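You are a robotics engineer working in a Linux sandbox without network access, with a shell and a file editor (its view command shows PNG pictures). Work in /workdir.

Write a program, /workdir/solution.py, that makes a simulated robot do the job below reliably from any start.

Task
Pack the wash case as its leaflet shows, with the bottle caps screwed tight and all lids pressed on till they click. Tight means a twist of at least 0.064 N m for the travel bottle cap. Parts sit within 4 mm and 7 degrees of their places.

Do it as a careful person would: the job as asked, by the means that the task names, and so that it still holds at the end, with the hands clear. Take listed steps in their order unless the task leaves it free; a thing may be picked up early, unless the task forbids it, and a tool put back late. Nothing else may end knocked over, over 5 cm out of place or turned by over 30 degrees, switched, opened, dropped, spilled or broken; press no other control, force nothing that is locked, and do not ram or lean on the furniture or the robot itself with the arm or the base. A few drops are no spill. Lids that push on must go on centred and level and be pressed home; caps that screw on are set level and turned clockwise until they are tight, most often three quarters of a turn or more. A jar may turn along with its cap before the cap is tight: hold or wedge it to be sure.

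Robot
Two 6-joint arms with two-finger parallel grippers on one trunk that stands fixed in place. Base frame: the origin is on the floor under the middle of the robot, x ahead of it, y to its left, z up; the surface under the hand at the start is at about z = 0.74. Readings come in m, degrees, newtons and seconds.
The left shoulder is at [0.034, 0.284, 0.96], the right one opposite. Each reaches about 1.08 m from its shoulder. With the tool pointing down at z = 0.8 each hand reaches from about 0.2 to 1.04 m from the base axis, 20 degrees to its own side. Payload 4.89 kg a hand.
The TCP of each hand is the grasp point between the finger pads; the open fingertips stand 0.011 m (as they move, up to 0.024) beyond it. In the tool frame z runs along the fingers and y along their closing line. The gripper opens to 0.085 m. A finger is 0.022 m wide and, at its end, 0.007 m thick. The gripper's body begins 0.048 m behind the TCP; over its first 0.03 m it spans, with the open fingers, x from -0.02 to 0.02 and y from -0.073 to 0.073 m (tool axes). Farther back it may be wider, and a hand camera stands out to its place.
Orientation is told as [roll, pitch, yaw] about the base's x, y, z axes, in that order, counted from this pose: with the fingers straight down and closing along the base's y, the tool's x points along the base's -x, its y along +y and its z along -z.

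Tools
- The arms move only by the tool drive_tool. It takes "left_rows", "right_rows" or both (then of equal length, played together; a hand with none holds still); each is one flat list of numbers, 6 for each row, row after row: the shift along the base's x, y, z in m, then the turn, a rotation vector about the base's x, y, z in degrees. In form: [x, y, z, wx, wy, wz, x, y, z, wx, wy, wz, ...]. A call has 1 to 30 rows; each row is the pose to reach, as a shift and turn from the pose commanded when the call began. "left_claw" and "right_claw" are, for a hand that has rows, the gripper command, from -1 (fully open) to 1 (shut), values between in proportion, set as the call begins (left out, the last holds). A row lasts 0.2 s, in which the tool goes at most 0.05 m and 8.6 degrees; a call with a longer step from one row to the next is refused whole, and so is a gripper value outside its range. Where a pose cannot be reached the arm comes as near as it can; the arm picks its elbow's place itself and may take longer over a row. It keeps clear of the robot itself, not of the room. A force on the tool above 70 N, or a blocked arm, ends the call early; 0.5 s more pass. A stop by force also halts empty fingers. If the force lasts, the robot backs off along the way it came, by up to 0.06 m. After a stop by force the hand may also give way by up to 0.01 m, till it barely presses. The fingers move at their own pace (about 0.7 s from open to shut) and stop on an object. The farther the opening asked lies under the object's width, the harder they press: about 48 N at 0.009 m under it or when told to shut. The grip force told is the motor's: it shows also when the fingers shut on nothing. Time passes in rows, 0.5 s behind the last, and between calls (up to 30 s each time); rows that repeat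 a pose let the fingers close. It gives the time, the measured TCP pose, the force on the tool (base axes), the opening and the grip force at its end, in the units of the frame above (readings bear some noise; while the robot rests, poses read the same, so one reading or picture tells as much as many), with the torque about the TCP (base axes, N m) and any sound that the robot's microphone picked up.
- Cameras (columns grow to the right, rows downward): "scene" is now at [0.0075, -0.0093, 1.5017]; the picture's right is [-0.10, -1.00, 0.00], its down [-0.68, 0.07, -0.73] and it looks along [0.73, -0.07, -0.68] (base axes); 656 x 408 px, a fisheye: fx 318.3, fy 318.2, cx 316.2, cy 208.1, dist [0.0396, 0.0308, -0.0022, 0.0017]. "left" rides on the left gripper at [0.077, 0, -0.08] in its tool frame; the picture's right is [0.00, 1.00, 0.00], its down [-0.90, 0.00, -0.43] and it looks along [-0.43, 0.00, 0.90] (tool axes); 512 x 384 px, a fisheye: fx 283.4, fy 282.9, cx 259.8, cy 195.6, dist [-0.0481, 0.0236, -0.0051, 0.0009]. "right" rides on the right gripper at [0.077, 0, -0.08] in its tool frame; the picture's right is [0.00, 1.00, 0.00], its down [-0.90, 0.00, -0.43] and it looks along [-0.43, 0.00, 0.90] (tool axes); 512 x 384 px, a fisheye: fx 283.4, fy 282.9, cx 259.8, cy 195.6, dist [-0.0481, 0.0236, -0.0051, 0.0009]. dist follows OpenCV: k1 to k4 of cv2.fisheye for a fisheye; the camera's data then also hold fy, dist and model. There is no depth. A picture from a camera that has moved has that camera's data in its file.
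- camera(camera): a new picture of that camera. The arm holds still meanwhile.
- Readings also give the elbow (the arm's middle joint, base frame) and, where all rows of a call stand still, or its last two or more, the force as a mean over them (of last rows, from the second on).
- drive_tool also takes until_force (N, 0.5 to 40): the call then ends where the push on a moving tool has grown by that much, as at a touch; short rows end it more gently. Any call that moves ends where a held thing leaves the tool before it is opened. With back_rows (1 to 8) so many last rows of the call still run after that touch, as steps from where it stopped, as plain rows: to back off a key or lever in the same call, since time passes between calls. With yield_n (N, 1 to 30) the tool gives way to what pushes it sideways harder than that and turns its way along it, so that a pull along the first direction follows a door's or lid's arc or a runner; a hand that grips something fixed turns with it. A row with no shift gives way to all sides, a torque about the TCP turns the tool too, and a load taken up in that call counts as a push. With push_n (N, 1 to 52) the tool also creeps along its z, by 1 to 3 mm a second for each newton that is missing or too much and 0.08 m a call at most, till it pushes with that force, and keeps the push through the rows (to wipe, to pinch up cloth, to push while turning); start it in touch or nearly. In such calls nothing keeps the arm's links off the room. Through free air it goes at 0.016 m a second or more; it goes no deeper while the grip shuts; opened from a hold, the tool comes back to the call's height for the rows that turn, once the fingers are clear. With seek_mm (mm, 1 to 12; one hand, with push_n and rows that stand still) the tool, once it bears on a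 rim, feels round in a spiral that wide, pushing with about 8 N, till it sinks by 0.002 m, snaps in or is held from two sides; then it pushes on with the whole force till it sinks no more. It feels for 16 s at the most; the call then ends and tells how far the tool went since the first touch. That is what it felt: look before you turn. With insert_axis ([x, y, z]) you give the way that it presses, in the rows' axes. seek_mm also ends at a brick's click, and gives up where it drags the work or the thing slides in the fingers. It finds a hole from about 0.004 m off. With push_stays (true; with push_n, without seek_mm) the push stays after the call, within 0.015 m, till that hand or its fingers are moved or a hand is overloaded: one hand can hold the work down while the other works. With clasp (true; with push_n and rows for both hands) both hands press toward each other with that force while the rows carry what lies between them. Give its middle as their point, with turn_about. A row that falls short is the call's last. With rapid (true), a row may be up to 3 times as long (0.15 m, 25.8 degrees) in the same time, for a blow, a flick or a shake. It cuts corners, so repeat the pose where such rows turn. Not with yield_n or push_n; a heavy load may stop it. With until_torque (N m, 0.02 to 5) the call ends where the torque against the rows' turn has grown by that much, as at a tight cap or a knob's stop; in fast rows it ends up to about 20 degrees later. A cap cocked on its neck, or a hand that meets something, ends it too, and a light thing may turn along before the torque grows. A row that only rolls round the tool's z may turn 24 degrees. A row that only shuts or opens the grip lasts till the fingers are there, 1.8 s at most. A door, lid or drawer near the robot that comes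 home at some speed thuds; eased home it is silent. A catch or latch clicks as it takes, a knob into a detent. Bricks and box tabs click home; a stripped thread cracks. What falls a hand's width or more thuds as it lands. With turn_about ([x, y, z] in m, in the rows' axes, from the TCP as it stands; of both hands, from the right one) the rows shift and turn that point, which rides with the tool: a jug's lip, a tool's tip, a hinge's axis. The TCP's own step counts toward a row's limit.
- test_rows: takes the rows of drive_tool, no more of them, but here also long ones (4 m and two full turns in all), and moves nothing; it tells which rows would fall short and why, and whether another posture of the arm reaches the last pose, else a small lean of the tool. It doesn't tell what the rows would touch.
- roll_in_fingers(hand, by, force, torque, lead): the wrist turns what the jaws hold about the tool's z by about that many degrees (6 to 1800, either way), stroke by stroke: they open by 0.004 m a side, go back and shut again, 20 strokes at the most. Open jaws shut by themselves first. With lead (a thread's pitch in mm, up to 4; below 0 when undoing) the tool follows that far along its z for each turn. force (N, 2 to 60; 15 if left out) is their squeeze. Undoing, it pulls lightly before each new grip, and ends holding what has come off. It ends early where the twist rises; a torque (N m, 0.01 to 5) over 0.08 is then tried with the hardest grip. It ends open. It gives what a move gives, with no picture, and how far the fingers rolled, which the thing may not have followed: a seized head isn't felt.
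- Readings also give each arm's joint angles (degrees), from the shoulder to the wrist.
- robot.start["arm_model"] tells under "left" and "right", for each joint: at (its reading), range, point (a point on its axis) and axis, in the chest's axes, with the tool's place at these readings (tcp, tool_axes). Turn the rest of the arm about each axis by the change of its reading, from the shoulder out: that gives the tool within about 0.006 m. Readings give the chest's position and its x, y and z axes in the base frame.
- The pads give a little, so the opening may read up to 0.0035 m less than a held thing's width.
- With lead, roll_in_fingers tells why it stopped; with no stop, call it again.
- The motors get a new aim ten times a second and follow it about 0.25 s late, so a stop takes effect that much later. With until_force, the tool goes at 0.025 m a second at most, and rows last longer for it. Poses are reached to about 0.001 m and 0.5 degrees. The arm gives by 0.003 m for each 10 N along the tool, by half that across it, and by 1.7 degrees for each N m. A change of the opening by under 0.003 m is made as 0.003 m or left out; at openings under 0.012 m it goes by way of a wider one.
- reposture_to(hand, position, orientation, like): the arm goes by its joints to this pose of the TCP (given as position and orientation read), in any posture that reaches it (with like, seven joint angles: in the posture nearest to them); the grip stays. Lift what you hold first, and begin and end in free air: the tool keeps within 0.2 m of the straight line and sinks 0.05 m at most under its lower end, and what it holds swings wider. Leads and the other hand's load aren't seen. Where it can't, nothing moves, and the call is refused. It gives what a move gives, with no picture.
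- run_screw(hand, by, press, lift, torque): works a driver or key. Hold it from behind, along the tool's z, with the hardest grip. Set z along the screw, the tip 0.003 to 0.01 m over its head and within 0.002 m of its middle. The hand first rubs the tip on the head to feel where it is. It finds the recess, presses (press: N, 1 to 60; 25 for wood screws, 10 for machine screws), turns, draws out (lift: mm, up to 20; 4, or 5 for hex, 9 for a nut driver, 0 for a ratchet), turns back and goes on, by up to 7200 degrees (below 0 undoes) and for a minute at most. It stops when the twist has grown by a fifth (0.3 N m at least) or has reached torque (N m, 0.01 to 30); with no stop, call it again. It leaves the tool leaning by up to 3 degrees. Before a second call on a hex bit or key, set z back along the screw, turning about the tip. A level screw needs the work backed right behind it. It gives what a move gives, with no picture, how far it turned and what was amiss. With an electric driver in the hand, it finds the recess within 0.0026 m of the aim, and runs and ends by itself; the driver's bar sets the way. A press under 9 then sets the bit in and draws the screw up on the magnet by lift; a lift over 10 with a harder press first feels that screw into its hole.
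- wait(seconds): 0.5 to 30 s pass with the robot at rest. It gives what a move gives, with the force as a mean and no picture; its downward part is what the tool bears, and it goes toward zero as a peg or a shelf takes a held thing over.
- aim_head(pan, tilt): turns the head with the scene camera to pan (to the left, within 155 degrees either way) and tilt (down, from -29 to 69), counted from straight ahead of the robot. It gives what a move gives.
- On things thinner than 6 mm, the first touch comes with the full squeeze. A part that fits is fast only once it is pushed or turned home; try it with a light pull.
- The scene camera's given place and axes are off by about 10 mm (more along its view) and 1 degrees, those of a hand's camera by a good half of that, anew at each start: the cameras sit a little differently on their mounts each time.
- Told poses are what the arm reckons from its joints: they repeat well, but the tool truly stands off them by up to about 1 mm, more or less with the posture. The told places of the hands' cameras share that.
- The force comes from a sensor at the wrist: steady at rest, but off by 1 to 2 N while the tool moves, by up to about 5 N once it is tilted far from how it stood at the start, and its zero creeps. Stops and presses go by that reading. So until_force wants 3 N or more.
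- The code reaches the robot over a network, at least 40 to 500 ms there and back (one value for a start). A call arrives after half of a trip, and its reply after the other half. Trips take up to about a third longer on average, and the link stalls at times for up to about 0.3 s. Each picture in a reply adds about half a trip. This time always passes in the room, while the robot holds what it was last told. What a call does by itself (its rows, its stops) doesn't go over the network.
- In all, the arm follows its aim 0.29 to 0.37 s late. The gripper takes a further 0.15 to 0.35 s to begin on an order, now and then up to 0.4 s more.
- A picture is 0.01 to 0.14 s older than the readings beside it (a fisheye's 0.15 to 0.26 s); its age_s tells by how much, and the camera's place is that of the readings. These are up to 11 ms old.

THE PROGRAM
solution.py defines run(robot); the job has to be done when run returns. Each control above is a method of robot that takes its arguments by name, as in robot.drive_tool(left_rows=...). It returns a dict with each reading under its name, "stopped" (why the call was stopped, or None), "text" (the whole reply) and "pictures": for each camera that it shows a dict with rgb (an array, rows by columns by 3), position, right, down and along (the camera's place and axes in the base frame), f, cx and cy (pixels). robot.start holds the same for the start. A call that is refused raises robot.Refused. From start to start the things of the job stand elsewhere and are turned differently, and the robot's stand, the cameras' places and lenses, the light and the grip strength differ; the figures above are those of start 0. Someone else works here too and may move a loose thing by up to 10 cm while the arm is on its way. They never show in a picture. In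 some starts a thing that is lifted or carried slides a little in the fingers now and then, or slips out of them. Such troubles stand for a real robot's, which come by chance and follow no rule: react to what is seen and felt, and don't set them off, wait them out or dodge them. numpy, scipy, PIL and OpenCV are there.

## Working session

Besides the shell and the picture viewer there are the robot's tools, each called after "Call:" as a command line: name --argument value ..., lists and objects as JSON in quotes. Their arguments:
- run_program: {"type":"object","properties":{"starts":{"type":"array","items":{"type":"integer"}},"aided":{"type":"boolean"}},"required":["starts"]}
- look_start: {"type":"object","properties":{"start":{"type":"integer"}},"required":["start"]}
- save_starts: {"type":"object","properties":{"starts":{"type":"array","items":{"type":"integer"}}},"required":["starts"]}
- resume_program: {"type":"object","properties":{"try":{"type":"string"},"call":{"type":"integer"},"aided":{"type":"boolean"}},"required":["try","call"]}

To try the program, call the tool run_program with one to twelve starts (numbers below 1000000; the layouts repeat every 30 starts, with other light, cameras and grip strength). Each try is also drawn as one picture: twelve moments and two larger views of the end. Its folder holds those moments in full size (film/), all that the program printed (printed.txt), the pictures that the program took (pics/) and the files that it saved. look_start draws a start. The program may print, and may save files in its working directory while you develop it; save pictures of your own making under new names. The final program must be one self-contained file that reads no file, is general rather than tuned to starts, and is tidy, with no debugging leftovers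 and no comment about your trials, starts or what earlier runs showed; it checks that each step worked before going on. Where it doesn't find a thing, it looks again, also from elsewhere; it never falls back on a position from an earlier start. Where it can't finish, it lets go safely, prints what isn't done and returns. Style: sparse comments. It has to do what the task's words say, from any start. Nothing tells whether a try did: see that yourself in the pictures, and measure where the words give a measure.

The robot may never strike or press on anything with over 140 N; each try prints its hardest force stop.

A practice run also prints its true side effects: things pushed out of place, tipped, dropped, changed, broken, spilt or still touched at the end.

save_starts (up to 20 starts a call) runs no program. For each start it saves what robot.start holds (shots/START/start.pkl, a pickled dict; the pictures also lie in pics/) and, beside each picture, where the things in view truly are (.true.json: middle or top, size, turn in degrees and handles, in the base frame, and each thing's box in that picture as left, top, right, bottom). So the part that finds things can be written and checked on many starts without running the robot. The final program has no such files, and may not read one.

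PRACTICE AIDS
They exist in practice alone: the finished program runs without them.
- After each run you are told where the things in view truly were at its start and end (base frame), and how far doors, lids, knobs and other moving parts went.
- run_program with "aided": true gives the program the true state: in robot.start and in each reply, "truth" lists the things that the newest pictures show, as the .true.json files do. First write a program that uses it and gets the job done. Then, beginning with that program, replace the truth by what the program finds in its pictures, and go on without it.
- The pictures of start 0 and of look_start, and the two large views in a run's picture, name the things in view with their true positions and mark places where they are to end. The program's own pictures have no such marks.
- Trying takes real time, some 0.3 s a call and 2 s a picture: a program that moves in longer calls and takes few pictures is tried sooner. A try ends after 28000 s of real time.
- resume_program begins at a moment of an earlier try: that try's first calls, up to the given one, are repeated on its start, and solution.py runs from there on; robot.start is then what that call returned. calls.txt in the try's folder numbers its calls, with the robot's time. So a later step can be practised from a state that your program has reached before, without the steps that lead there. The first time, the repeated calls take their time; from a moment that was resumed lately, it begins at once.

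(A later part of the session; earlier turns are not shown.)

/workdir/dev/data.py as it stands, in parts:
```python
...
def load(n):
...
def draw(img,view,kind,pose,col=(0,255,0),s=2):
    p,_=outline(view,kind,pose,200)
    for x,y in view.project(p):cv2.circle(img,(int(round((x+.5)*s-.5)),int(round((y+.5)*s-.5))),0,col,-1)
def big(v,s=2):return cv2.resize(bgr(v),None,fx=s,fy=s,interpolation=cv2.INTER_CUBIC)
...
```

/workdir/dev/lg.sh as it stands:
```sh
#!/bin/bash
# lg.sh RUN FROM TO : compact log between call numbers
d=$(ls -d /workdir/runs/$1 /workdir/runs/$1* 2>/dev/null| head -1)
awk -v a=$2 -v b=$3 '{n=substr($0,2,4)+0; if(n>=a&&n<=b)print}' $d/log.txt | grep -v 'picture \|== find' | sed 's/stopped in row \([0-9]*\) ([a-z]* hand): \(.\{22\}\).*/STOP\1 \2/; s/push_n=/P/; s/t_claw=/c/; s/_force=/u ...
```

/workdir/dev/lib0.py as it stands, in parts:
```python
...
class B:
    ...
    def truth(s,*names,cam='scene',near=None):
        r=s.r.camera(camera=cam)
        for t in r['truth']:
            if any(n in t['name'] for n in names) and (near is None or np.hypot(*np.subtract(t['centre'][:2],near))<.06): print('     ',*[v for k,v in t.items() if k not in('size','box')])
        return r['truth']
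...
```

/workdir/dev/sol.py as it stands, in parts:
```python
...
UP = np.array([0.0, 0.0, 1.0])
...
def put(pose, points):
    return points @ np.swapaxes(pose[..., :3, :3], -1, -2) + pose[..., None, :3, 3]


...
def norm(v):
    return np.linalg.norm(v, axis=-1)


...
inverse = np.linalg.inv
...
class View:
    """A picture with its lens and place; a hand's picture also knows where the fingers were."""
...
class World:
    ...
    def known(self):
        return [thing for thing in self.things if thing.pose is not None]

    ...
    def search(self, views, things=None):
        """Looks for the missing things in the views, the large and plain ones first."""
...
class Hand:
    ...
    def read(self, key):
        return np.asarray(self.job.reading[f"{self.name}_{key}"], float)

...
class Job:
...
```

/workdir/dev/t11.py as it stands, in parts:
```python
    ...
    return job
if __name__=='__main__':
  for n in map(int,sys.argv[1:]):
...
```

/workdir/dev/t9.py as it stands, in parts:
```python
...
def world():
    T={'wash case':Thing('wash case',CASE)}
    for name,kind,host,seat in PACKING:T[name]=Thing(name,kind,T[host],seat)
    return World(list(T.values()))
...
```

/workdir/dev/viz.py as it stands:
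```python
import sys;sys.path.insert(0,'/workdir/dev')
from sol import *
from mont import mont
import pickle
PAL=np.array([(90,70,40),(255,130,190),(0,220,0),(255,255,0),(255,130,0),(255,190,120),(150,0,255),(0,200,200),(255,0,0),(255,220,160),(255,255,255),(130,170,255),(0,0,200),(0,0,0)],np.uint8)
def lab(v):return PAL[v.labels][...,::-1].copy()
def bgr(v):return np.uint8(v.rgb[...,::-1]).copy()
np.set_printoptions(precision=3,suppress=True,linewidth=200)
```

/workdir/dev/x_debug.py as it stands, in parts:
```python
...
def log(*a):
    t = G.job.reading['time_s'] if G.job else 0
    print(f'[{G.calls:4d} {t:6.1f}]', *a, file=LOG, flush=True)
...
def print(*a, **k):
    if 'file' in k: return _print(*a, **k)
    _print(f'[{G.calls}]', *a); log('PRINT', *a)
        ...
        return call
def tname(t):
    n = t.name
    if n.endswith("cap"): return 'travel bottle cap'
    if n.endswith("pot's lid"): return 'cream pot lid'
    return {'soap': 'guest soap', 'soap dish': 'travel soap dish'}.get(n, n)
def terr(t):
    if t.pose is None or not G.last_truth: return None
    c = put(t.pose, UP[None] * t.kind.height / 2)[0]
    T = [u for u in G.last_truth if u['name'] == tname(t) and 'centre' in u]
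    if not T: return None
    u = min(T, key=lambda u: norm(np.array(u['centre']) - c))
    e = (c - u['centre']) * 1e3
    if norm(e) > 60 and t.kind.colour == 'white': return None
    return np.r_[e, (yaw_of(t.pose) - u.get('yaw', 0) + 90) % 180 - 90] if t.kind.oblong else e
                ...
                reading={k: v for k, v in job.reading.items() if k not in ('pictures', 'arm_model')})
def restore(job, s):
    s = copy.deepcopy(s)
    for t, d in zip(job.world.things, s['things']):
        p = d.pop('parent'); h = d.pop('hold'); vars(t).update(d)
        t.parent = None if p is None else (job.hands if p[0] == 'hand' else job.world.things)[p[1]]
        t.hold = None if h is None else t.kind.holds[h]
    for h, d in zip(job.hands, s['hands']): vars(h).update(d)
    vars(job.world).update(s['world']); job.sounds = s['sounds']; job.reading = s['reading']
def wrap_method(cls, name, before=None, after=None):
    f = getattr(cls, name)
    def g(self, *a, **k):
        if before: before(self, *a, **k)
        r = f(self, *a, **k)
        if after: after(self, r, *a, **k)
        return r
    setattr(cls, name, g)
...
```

Call:
run_program --starts '[1,2,3,4,6,7,8,9]' --aided true

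```text
start 1: the program ran to its end; ended at 1403 s after 598 calls; force stops 0; side effects: none; picture: runs/020_start1/film.png
truly, at the start (base frame, m): wash case middle [0.803, -0.017, 0.757], turned -88.0 degrees; shampoo bottle middle [0.779, 0.493, 0.781], turned -119.0 degrees; shower gel bottle middle [0.734, 0.331, 0.781], turned 17.0 degrees; conditioner bottle middle [0.888, 0.427, 0.781], turned -66.0 degrees; day cream pot middle [0.673, 0.202, 0.754], turned 75.0 degrees; night cream pot middle [0.673, 0.119, 0.754], turned -64.0 degrees; toothbrush tube middle [0.836, 0.164, 0.789], turned 74.0 degrees; travel soap dish middle [0.656, -0.052, 0.749], turned -19.0 degrees; guest soap middle [0.618, -0.213, 0.752], turned 66.0 degrees; travel bottle cap middle [0.862, 0.252, 0.75], turned 95.0 degrees; travel bottle cap middle [0.669, 0.396, 0.75], turned -85.0 degrees; travel bottle cap middle [0.927, 0.276, 0.75], turned 50.0 degrees; cream pot lid middle [0.648, 0.282, 0.748], turned -157.0 degrees; cream pot lid middle [0.771, 0.184, 0.748], turned 168.0 degrees; soap dish lid middle [0.644, -0.347, 0.751], turned -21.0 degrees; wash case lid middle [0.872, -0.374, 0.797], turned -137.0 degrees
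truly, at the end (base frame, m): wash case middle [0.806, -0.019, 0.757], turned -88.0 degrees; shampoo bottle middle [0.836, 0.056, 0.789], turned -174.0 degrees; shower gel bottle middle [0.838, 0.004, 0.789], turned -129.0 degrees; conditioner bottle middle [0.839, -0.048, 0.789], turned 136.0 degrees; day cream pot middle [0.773, 0.054, 0.779], turned -3.0 degrees; night cream pot middle [0.774, -0.001, 0.779], turned -43.0 degrees; toothbrush tube middle [0.841, -0.097, 0.794], turned 136.0 degrees; travel soap dish middle [0.776, -0.074, 0.775], turned 92.0 degrees; guest soap middle [0.776, -0.074, 0.783], turned 90.0 degrees; travel bottle cap middle [0.839, -0.048, 0.828], turned 27.0 degrees; travel bottle cap middle [0.836, 0.056, 0.828], turned 135.0 degrees; cream pot lid middle [0.773, 0.054, 0.795], turned -136.0 degrees; cream pot lid middle [0.774, -0.001, 0.795], turned 89.0 degrees; soap dish lid middle [0.776, -0.074, 0.789], turned 92.0 degrees; wash case lid middle [0.806, -0.019, 0.821], turned 92.0 degrees
[157] the conditioner bottle does not go in; trying again
[529] the soap dish lid does not go in; trying again
[597] The wash case is packed and shut.
time 1401.9 calls 597 cpu 21 VERDICT ok caps [541, 540, 539]

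start 2: the program ran to its end; ended at 1007 s after 437 calls; force stops 0; side effects: none; picture: runs/020_start2/film.png
truly, at the start (base frame, m): wash case middle [0.73, 0.145, 0.757], turned 147.0 degrees; shampoo bottle middle [0.666, 0.555, 0.781], turned 101.0 degrees; shower gel bottle middle [0.907, 0.181, 0.781], turned 62.0 degrees; conditioner bottle middle [0.838, 0.376, 0.781], turned 24.0 degrees; day cream pot middle [0.83, 0.451, 0.754], turned 24.0 degrees; night cream pot middle [0.774, 0.525, 0.754], turned 76.0 degrees; toothbrush tube middle [0.716, 0.305, 0.789], turned -166.0 degrees; travel soap dish middle [0.864, -0.054, 0.749], turned 107.0 degrees; guest soap middle [0.718, -0.06, 0.752], turned -179.0 degrees; travel bottle cap middle [0.952, 0.383, 0.75], turned 27.0 degrees; travel bottle cap middle [0.887, 0.524, 0.75], turned -33.0 degrees; travel bottle cap middle [0.782, 0.314, 0.75], turned 38.0 degrees; cream pot lid middle [0.732, 0.402, 0.748], turned 154.0 degrees; cream pot lid middle [0.642, 0.306, 0.748], turned 91.0 degrees; soap dish lid middle [0.72, -0.367, 0.751], turned 149.0 degrees; wash case lid middle [0.821, -0.205, 0.797], turned 175.0 degrees
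truly, at the end (base frame, m): wash case middle [0.73, 0.146, 0.757], turned 147.0 degrees; shampoo bottle middle [0.776, 0.079, 0.789], turned -113.0 degrees; shower gel bottle middle [0.732, 0.107, 0.789], turned -144.0 degrees; conditioner bottle middle [0.688, 0.135, 0.789], turned -57.0 degrees; day cream pot middle [0.81, 0.131, 0.779], turned 11.0 degrees; night cream pot middle [0.764, 0.162, 0.779], turned -57.0 degrees; toothbrush tube middle [0.647, 0.161, 0.794], turned 122.0 degrees; travel soap dish middle [0.702, 0.202, 0.775], turned 147.0 degrees; guest soap middle [0.701, 0.2, 0.783], turned -32.0 degrees; travel bottle cap middle [0.732, 0.107, 0.828], turned 111.0 degrees; travel bottle cap middle [0.776, 0.079, 0.828], turned 132.0 degrees; travel bottle cap middle [0.688, 0.135, 0.828], turned -25.0 degrees; cream pot lid middle [0.764, 0.162, 0.795], turned 51.0 degrees; cream pot lid middle [0.81, 0.131, 0.795], turned -72.0 degrees; soap dish lid middle [0.702, 0.202, 0.789], turned -33.0 degrees; wash case lid middle [0.73, 0.146, 0.821], turned -33.0 degrees
[172] the fingers missed the conditioner bottle's cap; trying again
[349] the soap has moved; trying again
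[436] The wash case is packed and shut.
time 1005.7 calls 436 cpu 17 VERDICT ok caps [540, 540, 539]

start 3: the program ran to its end; ended at 1372 s after 754 calls; force stops 0; side effects: none; picture: runs/020_start3/film.png
truly, at the start (base frame, m): wash case middle [0.809, -0.029, 0.757], turned -73.0 degrees; shampoo bottle middle [0.646, 0.126, 0.781], turned 119.0 degrees; shower gel bottle middle [0.73, 0.286, 0.781], turned 105.0 degrees; conditioner bottle middle [0.712, 0.207, 0.781], turned 98.0 degrees; day cream pot middle [0.647, 0.023, 0.754], turned 118.0 degrees; night cream pot middle [0.623, 0.194, 0.754], turned 80.0 degrees; toothbrush tube middle [0.997, 0.371, 0.789], turned -5.0 degrees; travel soap dish middle [0.626, -0.11, 0.749], turned -88.0 degrees; guest soap middle [0.696, -0.24, 0.752], turned -142.0 degrees; travel bottle cap middle [0.805, 0.38, 0.75], turned -39.0 degrees; travel bottle cap middle [0.825, 0.152, 0.75], turned -102.0 degrees; travel bottle cap middle [0.888, 0.148, 0.75], turned -163.0 degrees; cream pot lid middle [0.873, 0.248, 0.748], turned -118.0 degrees; cream pot lid middle [0.663, 0.398, 0.748], turned 160.0 degrees; soap dish lid middle [0.659, -0.402, 0.751], turned -114.0 degrees; wash case lid middle [0.941, -0.347, 0.797], turned 37.0 degrees
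truly, at the end (base frame, m): wash case middle [0.811, -0.03, 0.757], turned -73.0 degrees; shampoo bottle middle [0.821, 0.05, 0.789], turned 173.0 degrees; shower gel bottle middle [0.836, 0.0, 0.789], turned 24.0 degrees; conditioner bottle middle [0.851, -0.049, 0.789], turned -149.0 degrees; day cream pot middle [0.647, 0.023, 0.754], turned 118.0 degrees; night cream pot middle [0.623, 0.194, 0.754], turned 80.0 degrees; toothbrush tube middle [0.937, -0.044, 0.789], turned -49.0 degrees; travel soap dish middle [0.626, -0.11, 0.749], turned -88.0 degrees; guest soap middle [0.696, -0.24, 0.752], turned -142.0 degrees; travel bottle cap middle [0.851, -0.049, 0.828], turned 1.0 degrees; travel bottle cap middle [0.836, 0.0, 0.828], turned -178.0 degrees; travel bottle cap middle [0.821, 0.05, 0.828], turned 81.0 degrees; cream pot lid middle [0.873, 0.248, 0.748], turned -118.0 degrees; cream pot lid middle [0.663, 0.398, 0.748], turned 160.0 degrees; soap dish lid middle [0.659, -0.402, 0.751], turned -114.0 degrees; wash case lid middle [0.941, -0.347, 0.797], turned 37.0 degrees
[303] the toothbrush tube does not go in; trying again
[391] the toothbrush tube does not go in; trying again
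[479] the toothbrush tube does not go in; trying again
[567] the toothbrush tube does not go in; trying again
[655] the toothbrush tube does not go in; trying again
[740] the toothbrush tube does not go in; trying again
[742] Stopped: row 1 steps farther than a row can; nothing moved.
[753] Not done: toothbrush tube, day cream pot, night cream pot, day cream pot's lid, night cream pot's lid, soap dish, soap, soap dish lid, wash case lid.
time 1372.0 calls 753 cpu 19 VERDICT BAD toothbrush tube:[71.9 52.5 -5. ] day cream pot:[-112.6   -8.9  -24.9] night cream pot:[-152.7  214.8  -24.9] day cream pot's lid:[113.4 216.1 -47.2] caps [540, 538, 540]

start 4: the program ran to its end; ended at 951 s after 529 calls; force stops 0; side effects: none; picture: runs/020_start4/film.png
truly, at the start (base frame, m): wash case middle [0.786, 0.02, 0.757], turned -88.0 degrees; shampoo bottle middle [0.918, 0.301, 0.781], turned 109.0 degrees; shower gel bottle middle [0.866, 0.398, 0.781], turned -44.0 degrees; conditioner bottle middle [0.835, 0.303, 0.781], turned 153.0 degrees; day cream pot middle [0.665, -0.039, 0.754], turned 140.0 degrees; night cream pot middle [0.866, 0.222, 0.754], turned 93.0 degrees; toothbrush tube middle [0.684, 0.243, 0.789], turned 22.0 degrees; travel soap dish middle [0.7, -0.156, 0.749], turned -79.0 degrees; guest soap middle [0.64, -0.259, 0.752], turned 4.0 degrees; travel bottle cap middle [0.994, 0.395, 0.75], turned 96.0 degrees; travel bottle cap middle [0.701, 0.42, 0.75], turned 168.0 degrees; travel bottle cap middle [0.905, 0.086, 0.75], turned -58.0 degrees; cream pot lid middle [0.631, 0.144, 0.748], turned 151.0 degrees; cream pot lid middle [0.735, 0.352, 0.748], turned 15.0 degrees; soap dish lid middle [0.828, -0.169,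 0.751], turned 62.0 degrees; wash case lid middle [0.854, -0.349, 0.797], turned -1.0 degrees
truly, at the end (base frame, m): wash case middle [0.787, 0.02, 0.757], turned -88.0 degrees; shampoo bottle middle [0.817, 0.095, 0.789], turned 151.0 degrees; shower gel bottle middle [0.818, 0.044, 0.789], turned -90.0 degrees; conditioner bottle middle [0.82, -0.009, 0.789], turned -166.0 degrees; day cream pot middle [0.754, 0.093, 0.779], turned 121.0 degrees; night cream pot middle [0.755, 0.039, 0.779], turned 135.0 degrees; toothbrush tube middle [0.821, -0.057, 0.794], turned 134.0 degrees; travel soap dish middle [0.757, -0.034, 0.775], turned 92.0 degrees; guest soap middle [0.758, -0.034, 0.783], turned -89.0 degrees; travel bottle cap middle [0.817, 0.095, 0.828], turned -81.0 degrees; travel bottle cap middle [0.818, 0.044, 0.828], turned 155.0 degrees; travel bottle cap middle [0.82, -0.009, 0.828], turned 64.0 degrees; cream pot lid middle [0.754, 0.093, 0.795], turned 74.0 degrees; cream pot lid middle [0.755, 0.039, 0.795], turned 17.0 degrees; soap dish lid middle [0.757, -0.034, 0.789], turned 92.0 degrees; wash case lid middle [0.787, 0.02, 0.821], turned -88.0 degrees
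[158] the conditioner bottle does not go in; trying again
[528] The wash case is packed and shut.
time 950.4 calls 528 cpu 19 VERDICT ok caps [540, 540, 539]

start 6: the program ran to its end; ended at 1171 s after 515 calls; force stops 0; side effects: none; picture: runs/020_start6/film.png
truly, at the start (base frame, m): wash case middle [0.796, -0.003, 0.757], turned -90.0 degrees; shampoo bottle middle [0.91, -0.007, 0.781], turned -110.0 degrees; shower gel bottle middle [0.85, 0.408, 0.781], turned -99.0 degrees; conditioner bottle middle [0.814, 0.218, 0.781], turned -85.0 degrees; day cream pot middle [0.911, 0.295, 0.754], turned 34.0 degrees; night cream pot middle [0.696, 0.199, 0.754], turned 26.0 degrees; toothbrush tube middle [0.693, 0.29, 0.789], turned -27.0 degrees; travel soap dish middle [0.649, 0.046, 0.749], turned -1.0 degrees; guest soap middle [0.637, -0.086, 0.752], turned -25.0 degrees; travel bottle cap middle [0.628, 0.247, 0.75], turned 66.0 degrees; travel bottle cap middle [0.779, 0.159, 0.75], turned 36.0 degrees; travel bottle cap middle [0.898, 0.14, 0.75], turned 13.0 degrees; cream pot lid middle [0.902, 0.205, 0.748], turned 160.0 degrees; cream pot lid middle [0.633, 0.398, 0.748], turned -64.0 degrees; soap dish lid middle [0.892, -0.2, 0.751], turned -106.0 degrees; wash case lid middle [0.795, -0.389, 0.797], turned 157.0 degrees
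truly, at the end (base frame, m): wash case middle [0.797, -0.001, 0.757], turned -90.0 degrees; shampoo bottle middle [0.83, 0.073, 0.789], turned -179.0 degrees; shower gel bottle middle [0.83, 0.021, 0.789], turned -119.0 degrees; conditioner bottle middle [0.83, -0.031, 0.789], turned 27.0 degrees; day cream pot middle [0.767, 0.072, 0.779], turned 4.0 degrees; night cream pot middle [0.767, 0.018, 0.779], turned -114.0 degrees; toothbrush tube middle [0.829, -0.08, 0.794], turned 93.0 degrees; travel soap dish middle [0.766, -0.055, 0.775], turned 90.0 degrees; guest soap middle [0.765, -0.056, 0.783], turned 90.0 degrees; travel bottle cap middle [0.83, 0.021, 0.828], turned 108.0 degrees; travel bottle cap middle [0.83, -0.031, 0.828], turned 77.0 degrees; travel bottle cap middle [0.83, 0.073, 0.828], turned -48.0 degrees; cream pot lid middle [0.767, 0.072, 0.795], turned 19.0 degrees; cream pot lid middle [0.767, 0.018, 0.795], turned -104.0 degrees; soap dish lid middle [0.766, -0.055, 0.789], turned -90.0 degrees; wash case lid middle [0.797, -0.001, 0.821], turned -90.0 degrees
[129] the fingers missed the shower gel bottle's cap; trying again
[383] the soap dish lid cannot be put in as it is held; trying again
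[465] the soap dish lid does not go in; trying again
[514] The wash case is packed and shut.
time 1169.8 calls 514 cpu 20 VERDICT ok caps [540, 540, 541]

start 7: the program ran to its end; ended at 916 s after 456 calls; force stops 0; side effects: none; picture: runs/020_start7/film.png
truly, at the start (base frame, m): wash case middle [0.809, -0.009, 0.757], turned -90.0 degrees; shampoo bottle middle [0.973, 0.367, 0.781], turned -173.0 degrees; shower gel bottle middle [0.881, 0.198, 0.781], turned 176.0 degrees; conditioner bottle middle [0.659, 0.287, 0.781], turned -83.0 degrees; day cream pot middle [0.762, 0.381, 0.754], turned 97.0 degrees; night cream pot middle [0.663, 0.11, 0.754], turned -35.0 degrees; toothbrush tube middle [0.7, 0.188, 0.789], turned -112.0 degrees; travel soap dish middle [0.684, -0.035, 0.749], turned 77.0 degrees; guest soap middle [0.676, -0.323, 0.752], turned -89.0 degrees; travel bottle cap middle [0.763, 0.251, 0.75], turned -168.0 degrees; travel bottle cap middle [0.966, 0.297, 0.75], turned -46.0 degrees; travel bottle cap middle [0.598, 0.193, 0.75], turned -60.0 degrees; cream pot lid middle [0.781, 0.155, 0.748], turned -99.0 degrees; cream pot lid middle [0.839, 0.327, 0.748], turned -177.0 degrees; soap dish lid middle [0.687, -0.45, 0.751], turned 34.0 degrees; wash case lid middle [0.819, -0.262, 0.797], turned -85.0 degrees
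truly, at the end (base frame, m): wash case middle [0.812, -0.007, 0.757], turned -91.0 degrees; shampoo bottle middle [0.846, 0.066, 0.789], turned 169.0 degrees; shower gel bottle middle [0.845, 0.014, 0.789], turned 147.0 degrees; conditioner bottle middle [0.844, -0.038, 0.789], turned 30.0 degrees; day cream pot middle [0.782, 0.066, 0.779], turned 56.0 degrees; night cream pot middle [0.782, 0.012, 0.779], turned -17.0 degrees; toothbrush tube middle [0.843, -0.088, 0.794], turned -143.0 degrees; travel soap dish middle [0.781, -0.062, 0.775], turned 89.0 degrees; guest soap middle [0.78, -0.062, 0.783], turned -92.0 degrees; travel bottle cap middle [0.846, 0.066, 0.828], turned 45.0 degrees; travel bottle cap middle [0.845, 0.014, 0.828], turned 76.0 degrees; travel bottle cap middle [0.844, -0.038, 0.828], turned -130.0 degrees; cream pot lid middle [0.782, 0.012, 0.795], turned -150.0 degrees; cream pot lid middle [0.782, 0.066, 0.795], turned 143.0 degrees; soap dish lid middle [0.781, -0.062, 0.789], turned -91.0 degrees; wash case lid middle [0.812, -0.007, 0.821], turned -91.0 degrees
[339] the fingers missed the soap dish; trying again
[455] The wash case is packed and shut.
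time 916.0 calls 455 cpu 19 VERDICT ok caps [539, 540, 541]

start 8: the program ran to its end; ended at 1129 s after 624 calls; force stops 0; side effects: none; picture: runs/020_start8/film.png
truly, at the start (base frame, m): wash case middle [0.797, 0.034, 0.757], turned 168.0 degrees; shampoo bottle middle [0.96, 0.294, 0.781], turned 71.0 degrees; shower gel bottle middle [0.675, 0.482, 0.781], turned -143.0 degrees; conditioner bottle middle [0.797, 0.393, 0.781], turned 162.0 degrees; day cream pot middle [0.72, 0.18, 0.754], turned -170.0 degrees; night cream pot middle [0.7, 0.377, 0.754], turned 40.0 degrees; toothbrush tube middle [0.883, 0.192, 0.789], turned 40.0 degrees; travel soap dish middle [0.834, -0.141, 0.749], turned -166.0 degrees; guest soap middle [0.742, -0.134, 0.752], turned 95.0 degrees; travel bottle cap middle [0.882, 0.302, 0.75], turned -101.0 degrees; travel bottle cap middle [0.698, 0.284, 0.75], turned -35.0 degrees; travel bottle cap middle [0.818, 0.233, 0.75], turned -23.0 degrees; cream pot lid middle [0.665, -0.106, 0.748], turned -36.0 degrees; cream pot lid middle [0.615, 0.319, 0.748], turned -156.0 degrees; soap dish lid middle [0.687, -0.293, 0.751], turned -89.0 degrees; wash case lid middle [0.837, -0.378, 0.797], turned -77.0 degrees
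truly, at the end (base frame, m): wash case middle [0.802, 0.03, 0.757], turned 169.0 degrees; shampoo bottle middle [0.869, -0.015, 0.789], turned 63.0 degrees; shower gel bottle middle [0.818, -0.006, 0.789], turned 178.0 degrees; conditioner bottle middle [0.767, 0.004, 0.789], turned 95.0 degrees; day cream pot middle [0.88, 0.047, 0.779], turned -61.0 degrees; night cream pot middle [0.827, 0.057, 0.779], turned -160.0 degrees; toothbrush tube middle [0.718, 0.013, 0.794], turned -110.0 degrees; travel soap dish middle [0.754, 0.07, 0.775], turned 169.0 degrees; guest soap middle [0.755, 0.069, 0.783], turned 168.0 degrees; travel bottle cap middle [0.869, -0.015, 0.828], turned -160.0 degrees; travel bottle cap middle [0.818, -0.006, 0.828], turned 5.0 degrees; travel bottle cap middle [0.767, 0.004, 0.828], turned 20.0 degrees; cream pot lid middle [0.827, 0.057, 0.795], turned 175.0 degrees; cream pot lid middle [0.88, 0.047, 0.795], turned -37.0 degrees; soap dish lid middle [0.754, 0.07, 0.789], turned -11.0 degrees; wash case lid middle [0.802, 0.03, 0.821], turned 169.0 degrees
[271] the fingers met something beside the day cream pot's lid; trying again
[274] the day cream pot's lid has moved; trying again
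[421] the soap dish does not go in; trying again
[581] the wash case lid does not go in; trying again
[623] The wash case is packed and shut.
time 1128.5 calls 623 cpu 20 VERDICT ok caps [540, 541, 540]

start 9: the program crashed; ended at 691 s after 333 calls; force stops 0; side effects: case day lid is still touched; picture: runs/020_start9/film.png
truly, at the start (base frame, m): wash case middle [0.812, 0.047, 0.757], turned 180.0 degrees; shampoo bottle middle [0.863, 0.217, 0.781], turned 55.0 degrees; shower gel bottle middle [0.777, 0.339, 0.781], turned -119.0 degrees; conditioner bottle middle [0.737, 0.446, 0.781], turned 153.0 degrees; day cream pot middle [0.817, 0.412, 0.754], turned -68.0 degrees; night cream pot middle [0.647, 0.001, 0.754], turned 127.0 degrees; toothbrush tube middle [0.633, 0.464, 0.789], turned 64.0 degrees; travel soap dish middle [0.623, -0.213, 0.749], turned -76.0 degrees; guest soap middle [0.711, -0.224, 0.752], turned -50.0 degrees; travel bottle cap middle [0.885, 0.376, 0.75], turned 44.0 degrees; travel bottle cap middle [0.895, 0.157, 0.75], turned -100.0 degrees; travel bottle cap middle [0.7, 0.182, 0.75], turned 4.0 degrees; cream pot lid middle [0.668, 0.334, 0.748], turned 148.0 degrees; cream pot lid middle [0.765, 0.276, 0.748], turned 176.0 degrees; soap dish lid middle [0.677, -0.431, 0.751], turned -173.0 degrees; wash case lid middle [0.866, -0.329, 0.797], turned 87.0 degrees
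truly, at the end (base frame, m): wash case middle [0.821, 0.047, 0.757], turned 179.0 degrees; shampoo bottle middle [0.895, 0.013, 0.789], turned 144.0 degrees; shower gel bottle middle [0.843, 0.014, 0.789], turned -147.0 degrees; conditioner bottle middle [0.791, 0.016, 0.789], turned 74.0 degrees; day cream pot middle [0.895, 0.077, 0.779], turned 123.0 degrees; night cream pot middle [0.84, 0.078, 0.779], turned 56.0 degrees; toothbrush tube middle [0.741, 0.017, 0.794], turned 3.0 degrees; travel soap dish middle [0.623, -0.213, 0.749], turned -76.0 degrees; guest soap middle [0.711, -0.224, 0.752], turned -50.0 degrees; travel bottle cap middle [0.895, 0.013, 0.828], turned 112.0 degrees; travel bottle cap middle [0.791, 0.016, 0.828], turned -26.0 degrees; travel bottle cap middle [0.843, 0.014, 0.828], turned -133.0 degrees; cream pot lid middle [0.896, 0.077, 0.824], turned -84.0 degrees; cream pot lid middle [0.765, 0.276, 0.748], turned 176.0 degrees; soap dish lid middle [0.677, -0.431, 0.751], turned -173.0 degrees; wash case lid middle [0.866, -0.329, 0.797], turned 87.0 degrees
Traceback (most recent call last):
  File "solution.py", line 1580, in run
    try: _run(Spy(robot))
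         ~~~~^^^^^^^^^^^^
  File "solution.py", line 1433, in run
    job.pack(part)
    ~~~~~~~~^^^^^^
  File "solution.py", line 1509, in g
    r = f(self, *a, **k)
  File "solution.py", line 1373, in pack
    self.bring(part)
    ~~~~~~~~~~^^^^^^
  File "solution.py", line 1285, in bring
    self.place(hand)
    ~~~~~~~~~~^^^^^^
  File "solution.py", line 1509, in g
    r = f(self, *a, **k)
  File "solution.py", line 1251, in place
    self.refine(part.host, self.look(hand, self.case))
                           ~~~~~~~~~^^^^^^^^^^^^^^^^^
  File "solution.py", line 1150, in look
    self.world.observe(view)
    ~~~~~~~~~~~~~~~~~~^^^^^^
  File "solution.py", line 1509, in g
    r = f(self, *a, **k)
  File "solution.py", line 770, in observe
    remoteness = view.remoteness(thing.middle)
                                 ^^^^^^^^^^^^
  File "solution.py", line 609, in middle
    return put(self.pose, self.kind.seen[0].middle[None])[0]
           ~~~^^^^^^^^^^^^^^^^^^^^^^^^^^^^^^^^^^^^^^^^^^^
  File "solution.py", line 60, in put
    return points @ np.swapaxes(pose[..., :3, :3], -1, -2) + pose[..., None, :3, 3]
                                ~~~~^^^^^^^^^^^^^
TypeError: 'NoneType' object is not subscriptable
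```

```bash
cd /workdir; sed -i 's#d=$(ls -d /workdir/runs/$1\* | head -1)#d=$(ls -d /workdir/runs/$1 /workdir/runs/$1* 2>/dev/null| head -1)#' dev/lg.sh; dev/lg.sh 020_start1 66 100 'give5\|give6' | cut -c1-165
```

```text
66 l n7 d[-0.07 -0.09 -20.26] w[-0.09 0.11 0.03] uf6 -> p [835.2 6.1 842.6] o [-0.1 -0.7 -68.] F [0.5 0.1 -0.1] T [-0.02, 0.07, 0.01] g35.5/42 
67 l n2 d[-0.04 0.03 -1.45] w[0.12 0.04 0.04] -> p [835.2 6.2 841.5] o [-0.1 -0.7 -68.] F [0.8 -0.2 -0.1] T [0.04, 0.13, 0.02] g35.5/43 
68 l n8 d[-0.04 0. -6.07] w[0.12 0.04 0.04] -> p [835.1 5.8 835.8] o [-0.2 0. -68.] F [0.6 0.4 -0.4] T [-0.06, 0.08, 0.02] g35.5/43 
69 l n19 d[0. 0. -26.] w[0. 0. 0.] uf5 -> p [835.4 5.9 813.2] o [-0.2 0. -68.1] F [0.5 -0.1 0.5] T [0.01, 0.04, 0.02] g35.5/42 STOP19 the force on the tool 
70 l n5 d[0. 0. 0.] w[0. 0. 0.] c0.0471 -> p [835.4 5.9 813.2] o [-0.2 0. -68.] F [0.2 0.2 -0.4] T [-0.03, 0.04, 0.02] g40.5/0 
71 l n6 d[0. 0. 77.47] w[0. 0. 0.] -> p [835.5 6. 890.5] o [-0.2 0. -68.] F [0.5 -0.2 -0.5] T [0.02, 0.08, -0.01] g40.5/0 
72 errs wash case:[-0.29 0.32 0. 0.11]
72 fit shower gel bottle give0.7 53/55=0.88 move [0.18 0.12 0.] [0. 0. 0.]
72 ######## pack conditioner bottle cpu 8
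72 == pick conditioner bottle left Hold(width=36, tips=42, yaw=0.0, aside=0.0, cost=0.0) angles [-120. 24. 0.] cost 2.9
73 l n13 d[50.79 418.42 1.12] w[24.76 -1.96 -51.24] c-0.176 -> p [886. 424.4 891.3] o [-0.1 24. -120.1] F [0.1 0.6 0.3] T [-0.08, 0.0, -0.01] g50.5/0 
74 errs wash case:[-0.29 0.32 0. 0.11]
75 l n1 d[-0.44 -0.88 0.13] w[-0.01 -0.02 0.] -> p [886. 423.3 891.4] o [-0.1 24. -120.1] F [-0.1 0.6 0.2] T [-0.08, -0.03, -0.03] g50.5/0 
76 l n19 d[-0.09 0.06 -84.04] w[-0.01 -0.02 0.] uf7 -> p [886.4 423.3 808.2] o [-0.1 24. -120.1] F [0.1 0.4 0.2] T [-0.05, 0.02, 0.0] g50.5/0 
77 l n5 d[0. 0. 0.] w[0. 0. 0.] c0.341 -> p [886.4 423.2 808.4] o [0. 24.1 -120.1] F [0. 0.9 3.] T [-0.09, 0.0, -0.01] g35.5/43 
78 l n9 d[0. 0. 128.62] w[0. 0. 0.] -> p [886. 423.2 936.5] o [-0.1 24. -120.1] F [0. 0.7 0.2] T [-0.1, 0.0, -0.03] g35.5/43 
79 fit conditioner bottle give1.0 52/56=0.85 move [-0.56 -0.17 -0.01] [0.15 -0.25 -0.]
79 errs wash case:[-0.29 0.32 0. 0.11] conditioner bottle:[-0.88 -0.78 -0.42]
79 == place left
80 l n25 d[-137.67 -355.54 0.] w[-0.21 -0.09 169.83] -> p [748.5 67.9 936.1] o [0.2 23.9 50.] F [1. -0.2 -0.9] T [-0.02, 0.19, -0.04] g35.5/42 
81 l n9 d[92.19 -78.22 -0.01] w[0.02 -0.02 32.28] -> p [840.4 -9.8 936.7] o [0.1 23.9 81.9] F [0.6 -0.2 -0.4] T [-0.02, 0.11, -0.04] g35.5/43 
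82 fit conditioner bottle give1.0 37/56=0.61 move [-0.81 0.25 0.03] [-0.12 -0.06 0.]
82 errs wash case:[-0.25 0.71 0. 0.13] conditioner bottle:[-0.45 0.38 -0.2]
83 l n1 d[-3.54 -32.2 -0.1] w[0.13 -0.01 0.11] -> p [836.8 -42.3 936.2] o [0.1 23.8 82.4] F [0.9 -0.6 -0.6] T [0.02, 0.16, -0.05] g35.5/43 
84 l n8 d[0.03 -0.04 -69.94] w[0.01 -0.05 -0.1] -> p [836.3 -42.5 866.7] o [0.1 23.9 82.4] F [1. -0.4 -0.1] T [0.03, 0.15, -0.04] g35.5/43 
85 fit conditioner bottle give1.0 34/58=0.54 move [0.25 0.13 -0.04] [-0.09 -0.01 0.]
85 errs wash case:[-0.15 0.81 0. 0.1] conditioner bottle:[-0.36 2.91 0.17]
86 l n7 d[0.19 0.87 -20.7] w[-6.44 0.17 -0.11] uf6 -> p [836.8 -41.9 846.] o [-1.1 30.2 81.8] F [1.3 -0.3 -0.2] T [0.01, 0.19, -0.08] g35.5/43 
87 l n2 d[0.03 0.1 -1.56] w[0.02 0.07 -0.08] -> p [836.9 -41. 843.9] o [-0.7 30.2 81.6] F [1.5 -0.6 -0.4] T [0.04, 0.2, -0.09] g35.5/44 
88 l n7 d[0. -0.17 -5.88] w[0. -0.04 0.04] -> p [836.9 -41.7 841.1] o [-1. 30.4 81.5] F [0. 0.4 4.7] T [-0.01, 0.17, -0.07] g35.5/43 
89 l n3 d[0. 0. 10.] w[-0. -0. 0.42] -> p [836.7 -41.4 848.] o [-1. 30.4 82.] F [1.2 -0.2 -0.6] T [-0.04, 0.18, -0.09] g35.5/43 
90 l n4 d[-0.69 0.2 17.59] w[0.07 0.03 -0.42] -> p [836.1 -41.4 866.1] o [-1. 29.9 81.5] F [1.1 -0.3 -0.6] T [-0.02, 0.16, -0.08] g35.5/43 
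91 fit conditioner bottle give1.0 36/56=0.59 move [0.06 -0.27 -0.06] [0.02 0.01 0.]
91 errs wash case:[0.11 0.77 0. 0.09] conditioner bottle:[-0.44 2.91 -0.27]
92 l n7 d[0.2 0.28 -20.04] w[-0.1 0.04 0.02] uf6 -> p [836.7 -41.5 846.4] o [-1. 30.4 81.5] F [0.9 -0.5 -0.2] T [0.03, 0.14, -0.04] g35.5/43 
93 l n2 d[-0.11 0.13 -1.66] w[0.06 0.03 0.03] -> p [836.6 -41.3 844.2] o [-1. 30.4 81.4] F [1.2 -0.1 -0.6] T [-0.05, 0.18, -0.06] g35.5/43 
94 l n7 d[-0.08 0.07 -5.95] w[0.06 0.03 0.06] -> p [836.5 -40.8 841.1] o [-0.8 30.1 81.9] F [0.4 -0.4 5.] T [-0.11, 0.29, -0.07] g35.5/43 
95 l n3 d[0. 0. 10.] w[0. -0. 0.43] -> p [836.5 -40.5 847.8] o [-0.8 30.1 81.9] F [1.2 -0.3 -0.6] T [-0.02, 0.17, -0.09] g35.5/42 
96 l n4 d[0.7 0.33 17.67] w[-0.03 -0.01 -0.37] -> p [836.8 -40.5 865.6] o [-0.9 30.1 81.9] F [1. -0.8 -0.4] T [0.04, 0.15, -0.08] g35.5/43 
97 fit conditioner bottle give1.0 38/56=0.62 move [-0.31 -0.12 -0.05] [0.02 -0.03 -0.]
97 errs wash case:[-0.04 0.73 0. 0.07] conditioner bottle:[-0.09 2.6 0.19]
98 l n6 d[0.27 0.06 -19.88] w[-0.04 0.04 -0.1] uf6 -> p [837.4 -40.7 846.] o [-0.9 30.1 81.9] F [1. -0.5 -0.2] T [0.04, 0.15, -0.06] g35.5/43 
99 l n2 d[-0.04 0.07 -1.53] w[-0.03 0.02 -0.09] -> p [837.6 -40.7 844.3] o [-0.9 30.1 81.3] F [1.1 -0.5 -0.2] T [0.03, 0.16, -0.06] g35.5/42 
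100 l n7 d[-0.1 0.07 -5.97] w[-0.03 0.02 0.09] -> p [837.2 -40.2 840.9] o [-1. 30.3 81.8] F [-0.5 -0.2 5.2] T [0.03, 0.19, -0.06] g35.5/43 
```

```bash
cd /workdir; cat > dev/show.py <<'EOF'
from data import *
import copy,time
exec(open('/workdir/dev/x_debug.py').read().split('def tname')[1].split('def terr')[0].join(['def tname','']))
src=open('/workdir/dev/x_debug.py').read()
exec(src[src.index('def restore'):src.index('def wrap_method')])
class R0:
    class Refused(Exception):pass
    def __init__(s,r):s.start=r
def rundir(r):return sorted(glob.glob(f'/workdir/runs/{r}')+glob.glob(f'/workdir/runs/{r}_*'))[0]
def get(r,n):
    d=pickle.load(open(f'{rundir(r)}/v/{n:04d}.pkl','rb'));job=Job(R0(d['state']['reading']));restore(job,d['state'])
    h=[h for h in job.hands if h.name==d['hand']][0];v=View(d['pic'],h);v.truth=d['truth'];return job,h,v
def pics(r):return sorted(int(f[-8:-4]) for f in glob.glob(f'{rundir(r)}/v/*.pkl'))
def thing(job,name):return [t for t in job.world.things if t.name==name][0]
def overlay(r,n,s=1.25,labels=False,gain=1.3):
    job,h,v=get(r,n);img=cv2.resize(lab(v),None,fx=s,fy=s,interpolation=0) if labels else np.uint8(np.clip(big(v,s)*gain,0,255))
    for t in job.world.known():draw(img,v,t.kind,t.pose,(0,0,255) if t.parent is h else (0,255,0),s)
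    cv2.putText(img,f'{r} {n}',(4,14),0,.5,(0,255,255),1);return img
def save(ims,cols,name='m'):
    H=max(i.shape[0] for i in ims);W=max(i.shape[1] for i in ims);rows=(len(ims)+cols-1)//cols;o=np.zeros((H*rows,W*cols,3),np.uint8)
    for k,i in enumerate(ims):o[k//cols*H:k//cols*H+i.shape[0],k%cols*W:k%cols*W+i.shape[1]]=i
    cv2.imwrite(f'/workdir/pics/{name}.png',o)
if __name__=='__main__':
    ims=[];r=None
    for a in sys.argv[1:]:
        if 'start' in a:r=a
        else:ims.append(overlay(r,int(a.rstrip('L')),1.25 if len(sys.argv)<7 else .9,a.endswith('L')))
    save(ims,2 if len(ims)<5 else 3)
EOF
cd dev; python3 show.py 020_start1 82 85 85L 91
```

```text
(no output)
```

View /workdir/pics/m.png

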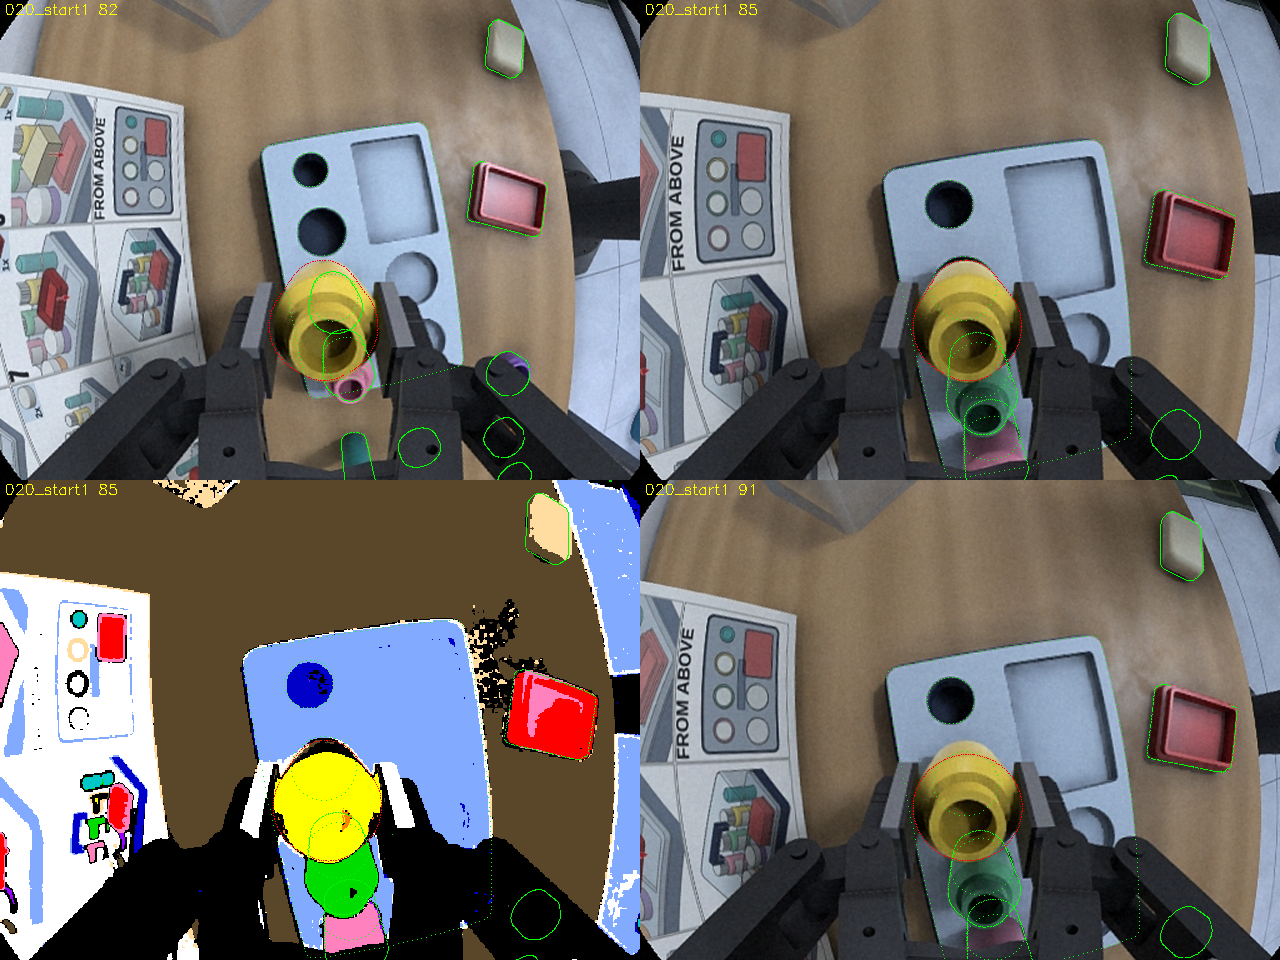

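```bash
cd /workdir/dev; cat > slides.py <<'EOF'
from show import *
def tr(t,v):
    c=put(t.pose,UP[None]*t.kind.height/2)[0];T=[u for u in v.truth or [] if u['name']==tname(t)]
    return min(T,key=lambda u:norm(np.array(u['centre'])-c)) if T else None
if __name__=='__main__':
 for r in sys.argv[1:]:
  for d in sorted(glob.glob(f'/workdir/runs/{r}*')):
    r=d.split('/')[-1];prev=None;last={}
    for n in pics(r):
        D=pickle.load(open(f'{d}/v/{n:04d}.pkl','rb'));job=Job(R0(D['state']['reading']));restore(job,D['state']);h=[h for h in job.hands if h.name==D['hand']][0]
        class v:truth=D['truth']
        t=h.load;u=t and tr(t,v)
        if u:
            loc=put(inverse(h.pose),np.array([u['centre']]))[0]*1e3;tilt=u.get('tilt',u.get('lean'))
            if prev and prev[0]==t.name and norm(loc-prev[1])>2:print(r,n,'SLIDE',t.name,loc-prev[1],{k:u[k] for k in u if k not in('name','centre','box','size','bbox')})
            prev=(t.name,loc)
        else:prev=None
        for u in v.truth:
            if u['name'] not in('travel bottle cap','cream pot lid'):
                c=np.array(u['centre']);tt=[t for t in job.world.things if tname(t)==u['name']]
                if tt and tt[0].parent is None and u['name'] in last and norm(c-last[u['name']])>.004:print(r,n,'MOVED',u['name'],(c-last[u['name']])*1e3)
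                last[u['name']]=c
 print(v.truth[0])
EOF
python3 slides.py 020
```

```text
020_start1 569 SLIDE wash case lid [ 2.243 -0.543  0.037] {'yaw': 92.0, 'tilt': 0, 'foot_top_z': [0.796, 0.91]}
020_start2 380 SLIDE soap dish lid [ 1.586 -0.856  2.07 ] {'yaw': -33.0, 'tilt': 4, 'foot_top_z': [0.865, 0.89]}
020_start3 73 SLIDE conditioner bottle [-1.705  0.536  3.205] {'yaw': -142.0, 'tilt': 0, 'foot_top_z': [0.863, 0.946]}
020_start3 724 SLIDE toothbrush tube [-1.57  -0.665  1.153] {'yaw': -120.0, 'tilt': 5, 'foot_top_z': [0.806, 0.907]}
020_start3 751 MOVED toothbrush tube [   9.   -2. -119.]
020_start6 383 MOVED soap dish lid [   0.    0. -127.]
020_start7 342 MOVED travel soap dish [-16. -91.   0.]
020_start8 382 SLIDE soap dish [ 1.616 -0.043 -1.792] {'yaw': 168.0, 'tilt': 2, 'foot_top_z': [0.799, 0.82]}
020_start8 508 SLIDE wash case lid [ 2.405  0.01  -0.273] {'yaw': 169.0, 'tilt': 1, 'foot_top_z': [0.792, 0.912]}
{'name': 'wash case', 'centre': [0.821, 0.047, 0.757], 'size': [0.218, 0.143, 0.034], 'yaw': 179.0, 'tilt': 0, 'foot_top_z': [0.74, 0.774]}
```

```bash
cd /workdir; for r in 020_start1 020_start3 020_start4 020_start6 020_start8 020_start9 020_start2 020_start7; do python3 - $r <<'EOF'
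import sys,re
L=open(f'/workdir/runs/{sys.argv[1]}/log.txt').read().split('\n');o=[]
for a,b in zip(L,L[1:]):
    if 'give1.0' in a and 'give5' in b:
        s=lambda x:float(re.search(r'=(\d\.\d+)',x)[1])
        if s(b)>s(a)+.1 and s(b)>.4 or s(a)<.45:o.append(f"{int(a[1:5])}:{a.split('fit ')[1].split(' give')[0][-12:]} {s(a)}/{s(b)}")
print(sys.argv[1],len(o),o[:9])
EOF
done
```

```text
020_start1 7 ['85:ioner bottle 0.54/0.67', '160:ioner bottle 0.48/0.67', '451:oap dish lid 0.5/0.72', '500:oap dish lid 0.69/0.82', '557:ash case lid 0.73/0.88', '569:ash case lid 0.75/0.9', '575:ash case lid 0.79/0.9']
020_start3 40 ['73:ioner bottle 0.48/0.9', '214:thbrush tube 0.25/0.57', '218:thbrush tube 0.4/0.48', '221:thbrush tube 0.42/0.43', '235:thbrush tube 0.43/0.48', '249:thbrush tube 0.41/0.39', '256:thbrush tube 0.43/0.43', '270:thbrush tube 0.43/0.45', '284:thbrush tube 0.43/0.44']
020_start4 4 ['73:ioner bottle 0.4/0.53', '83:ioner bottle 0.4/0.47', '97:ioner bottle 0.42/0.58', '161:ioner bottle 0.3/0.75']
020_start6 6 ["90:bottle's cap 0.2/0.16", '240:ay cream pot 0.77/0.88', '376:oap dish lid 0.47/0.73', '390:oap dish lid 0.5/0.69', '392:oap dish lid 0.61/0.77', '471:oap dish lid 0.66/0.79']
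020_start8 7 ['77:ioner bottle 0.43/0.42', '336:soap dish 0.77/0.88', '369:soap dish 0.77/0.88', '424:soap dish 0.46/0.84', '498:ash case lid 0.74/0.85', '508:ash case lid 0.7/0.85', '528:ash case lid 0.72/0.85']
020_start9 5 ['71:ioner bottle 0.4/0.7', '73:ioner bottle 0.59/0.76', '270:thbrush tube 0.64/0.78', '272:thbrush tube 0.63/0.76', '295:ay cream pot 0.46/0.93']
020_start2 1 ['380:oap dish lid 0.48/0.81']
020_start7 2 ['416:ash case lid 0.72/0.88', '428:ash case lid 0.71/0.86']
```

```bash
cd /workdir/dev; python3 show.py 020_start3 73 214 221 020_start4 73 020_start6 90 376 020_start2 380 020_start8 424 020_start9 295
```

```text
(no output)
```

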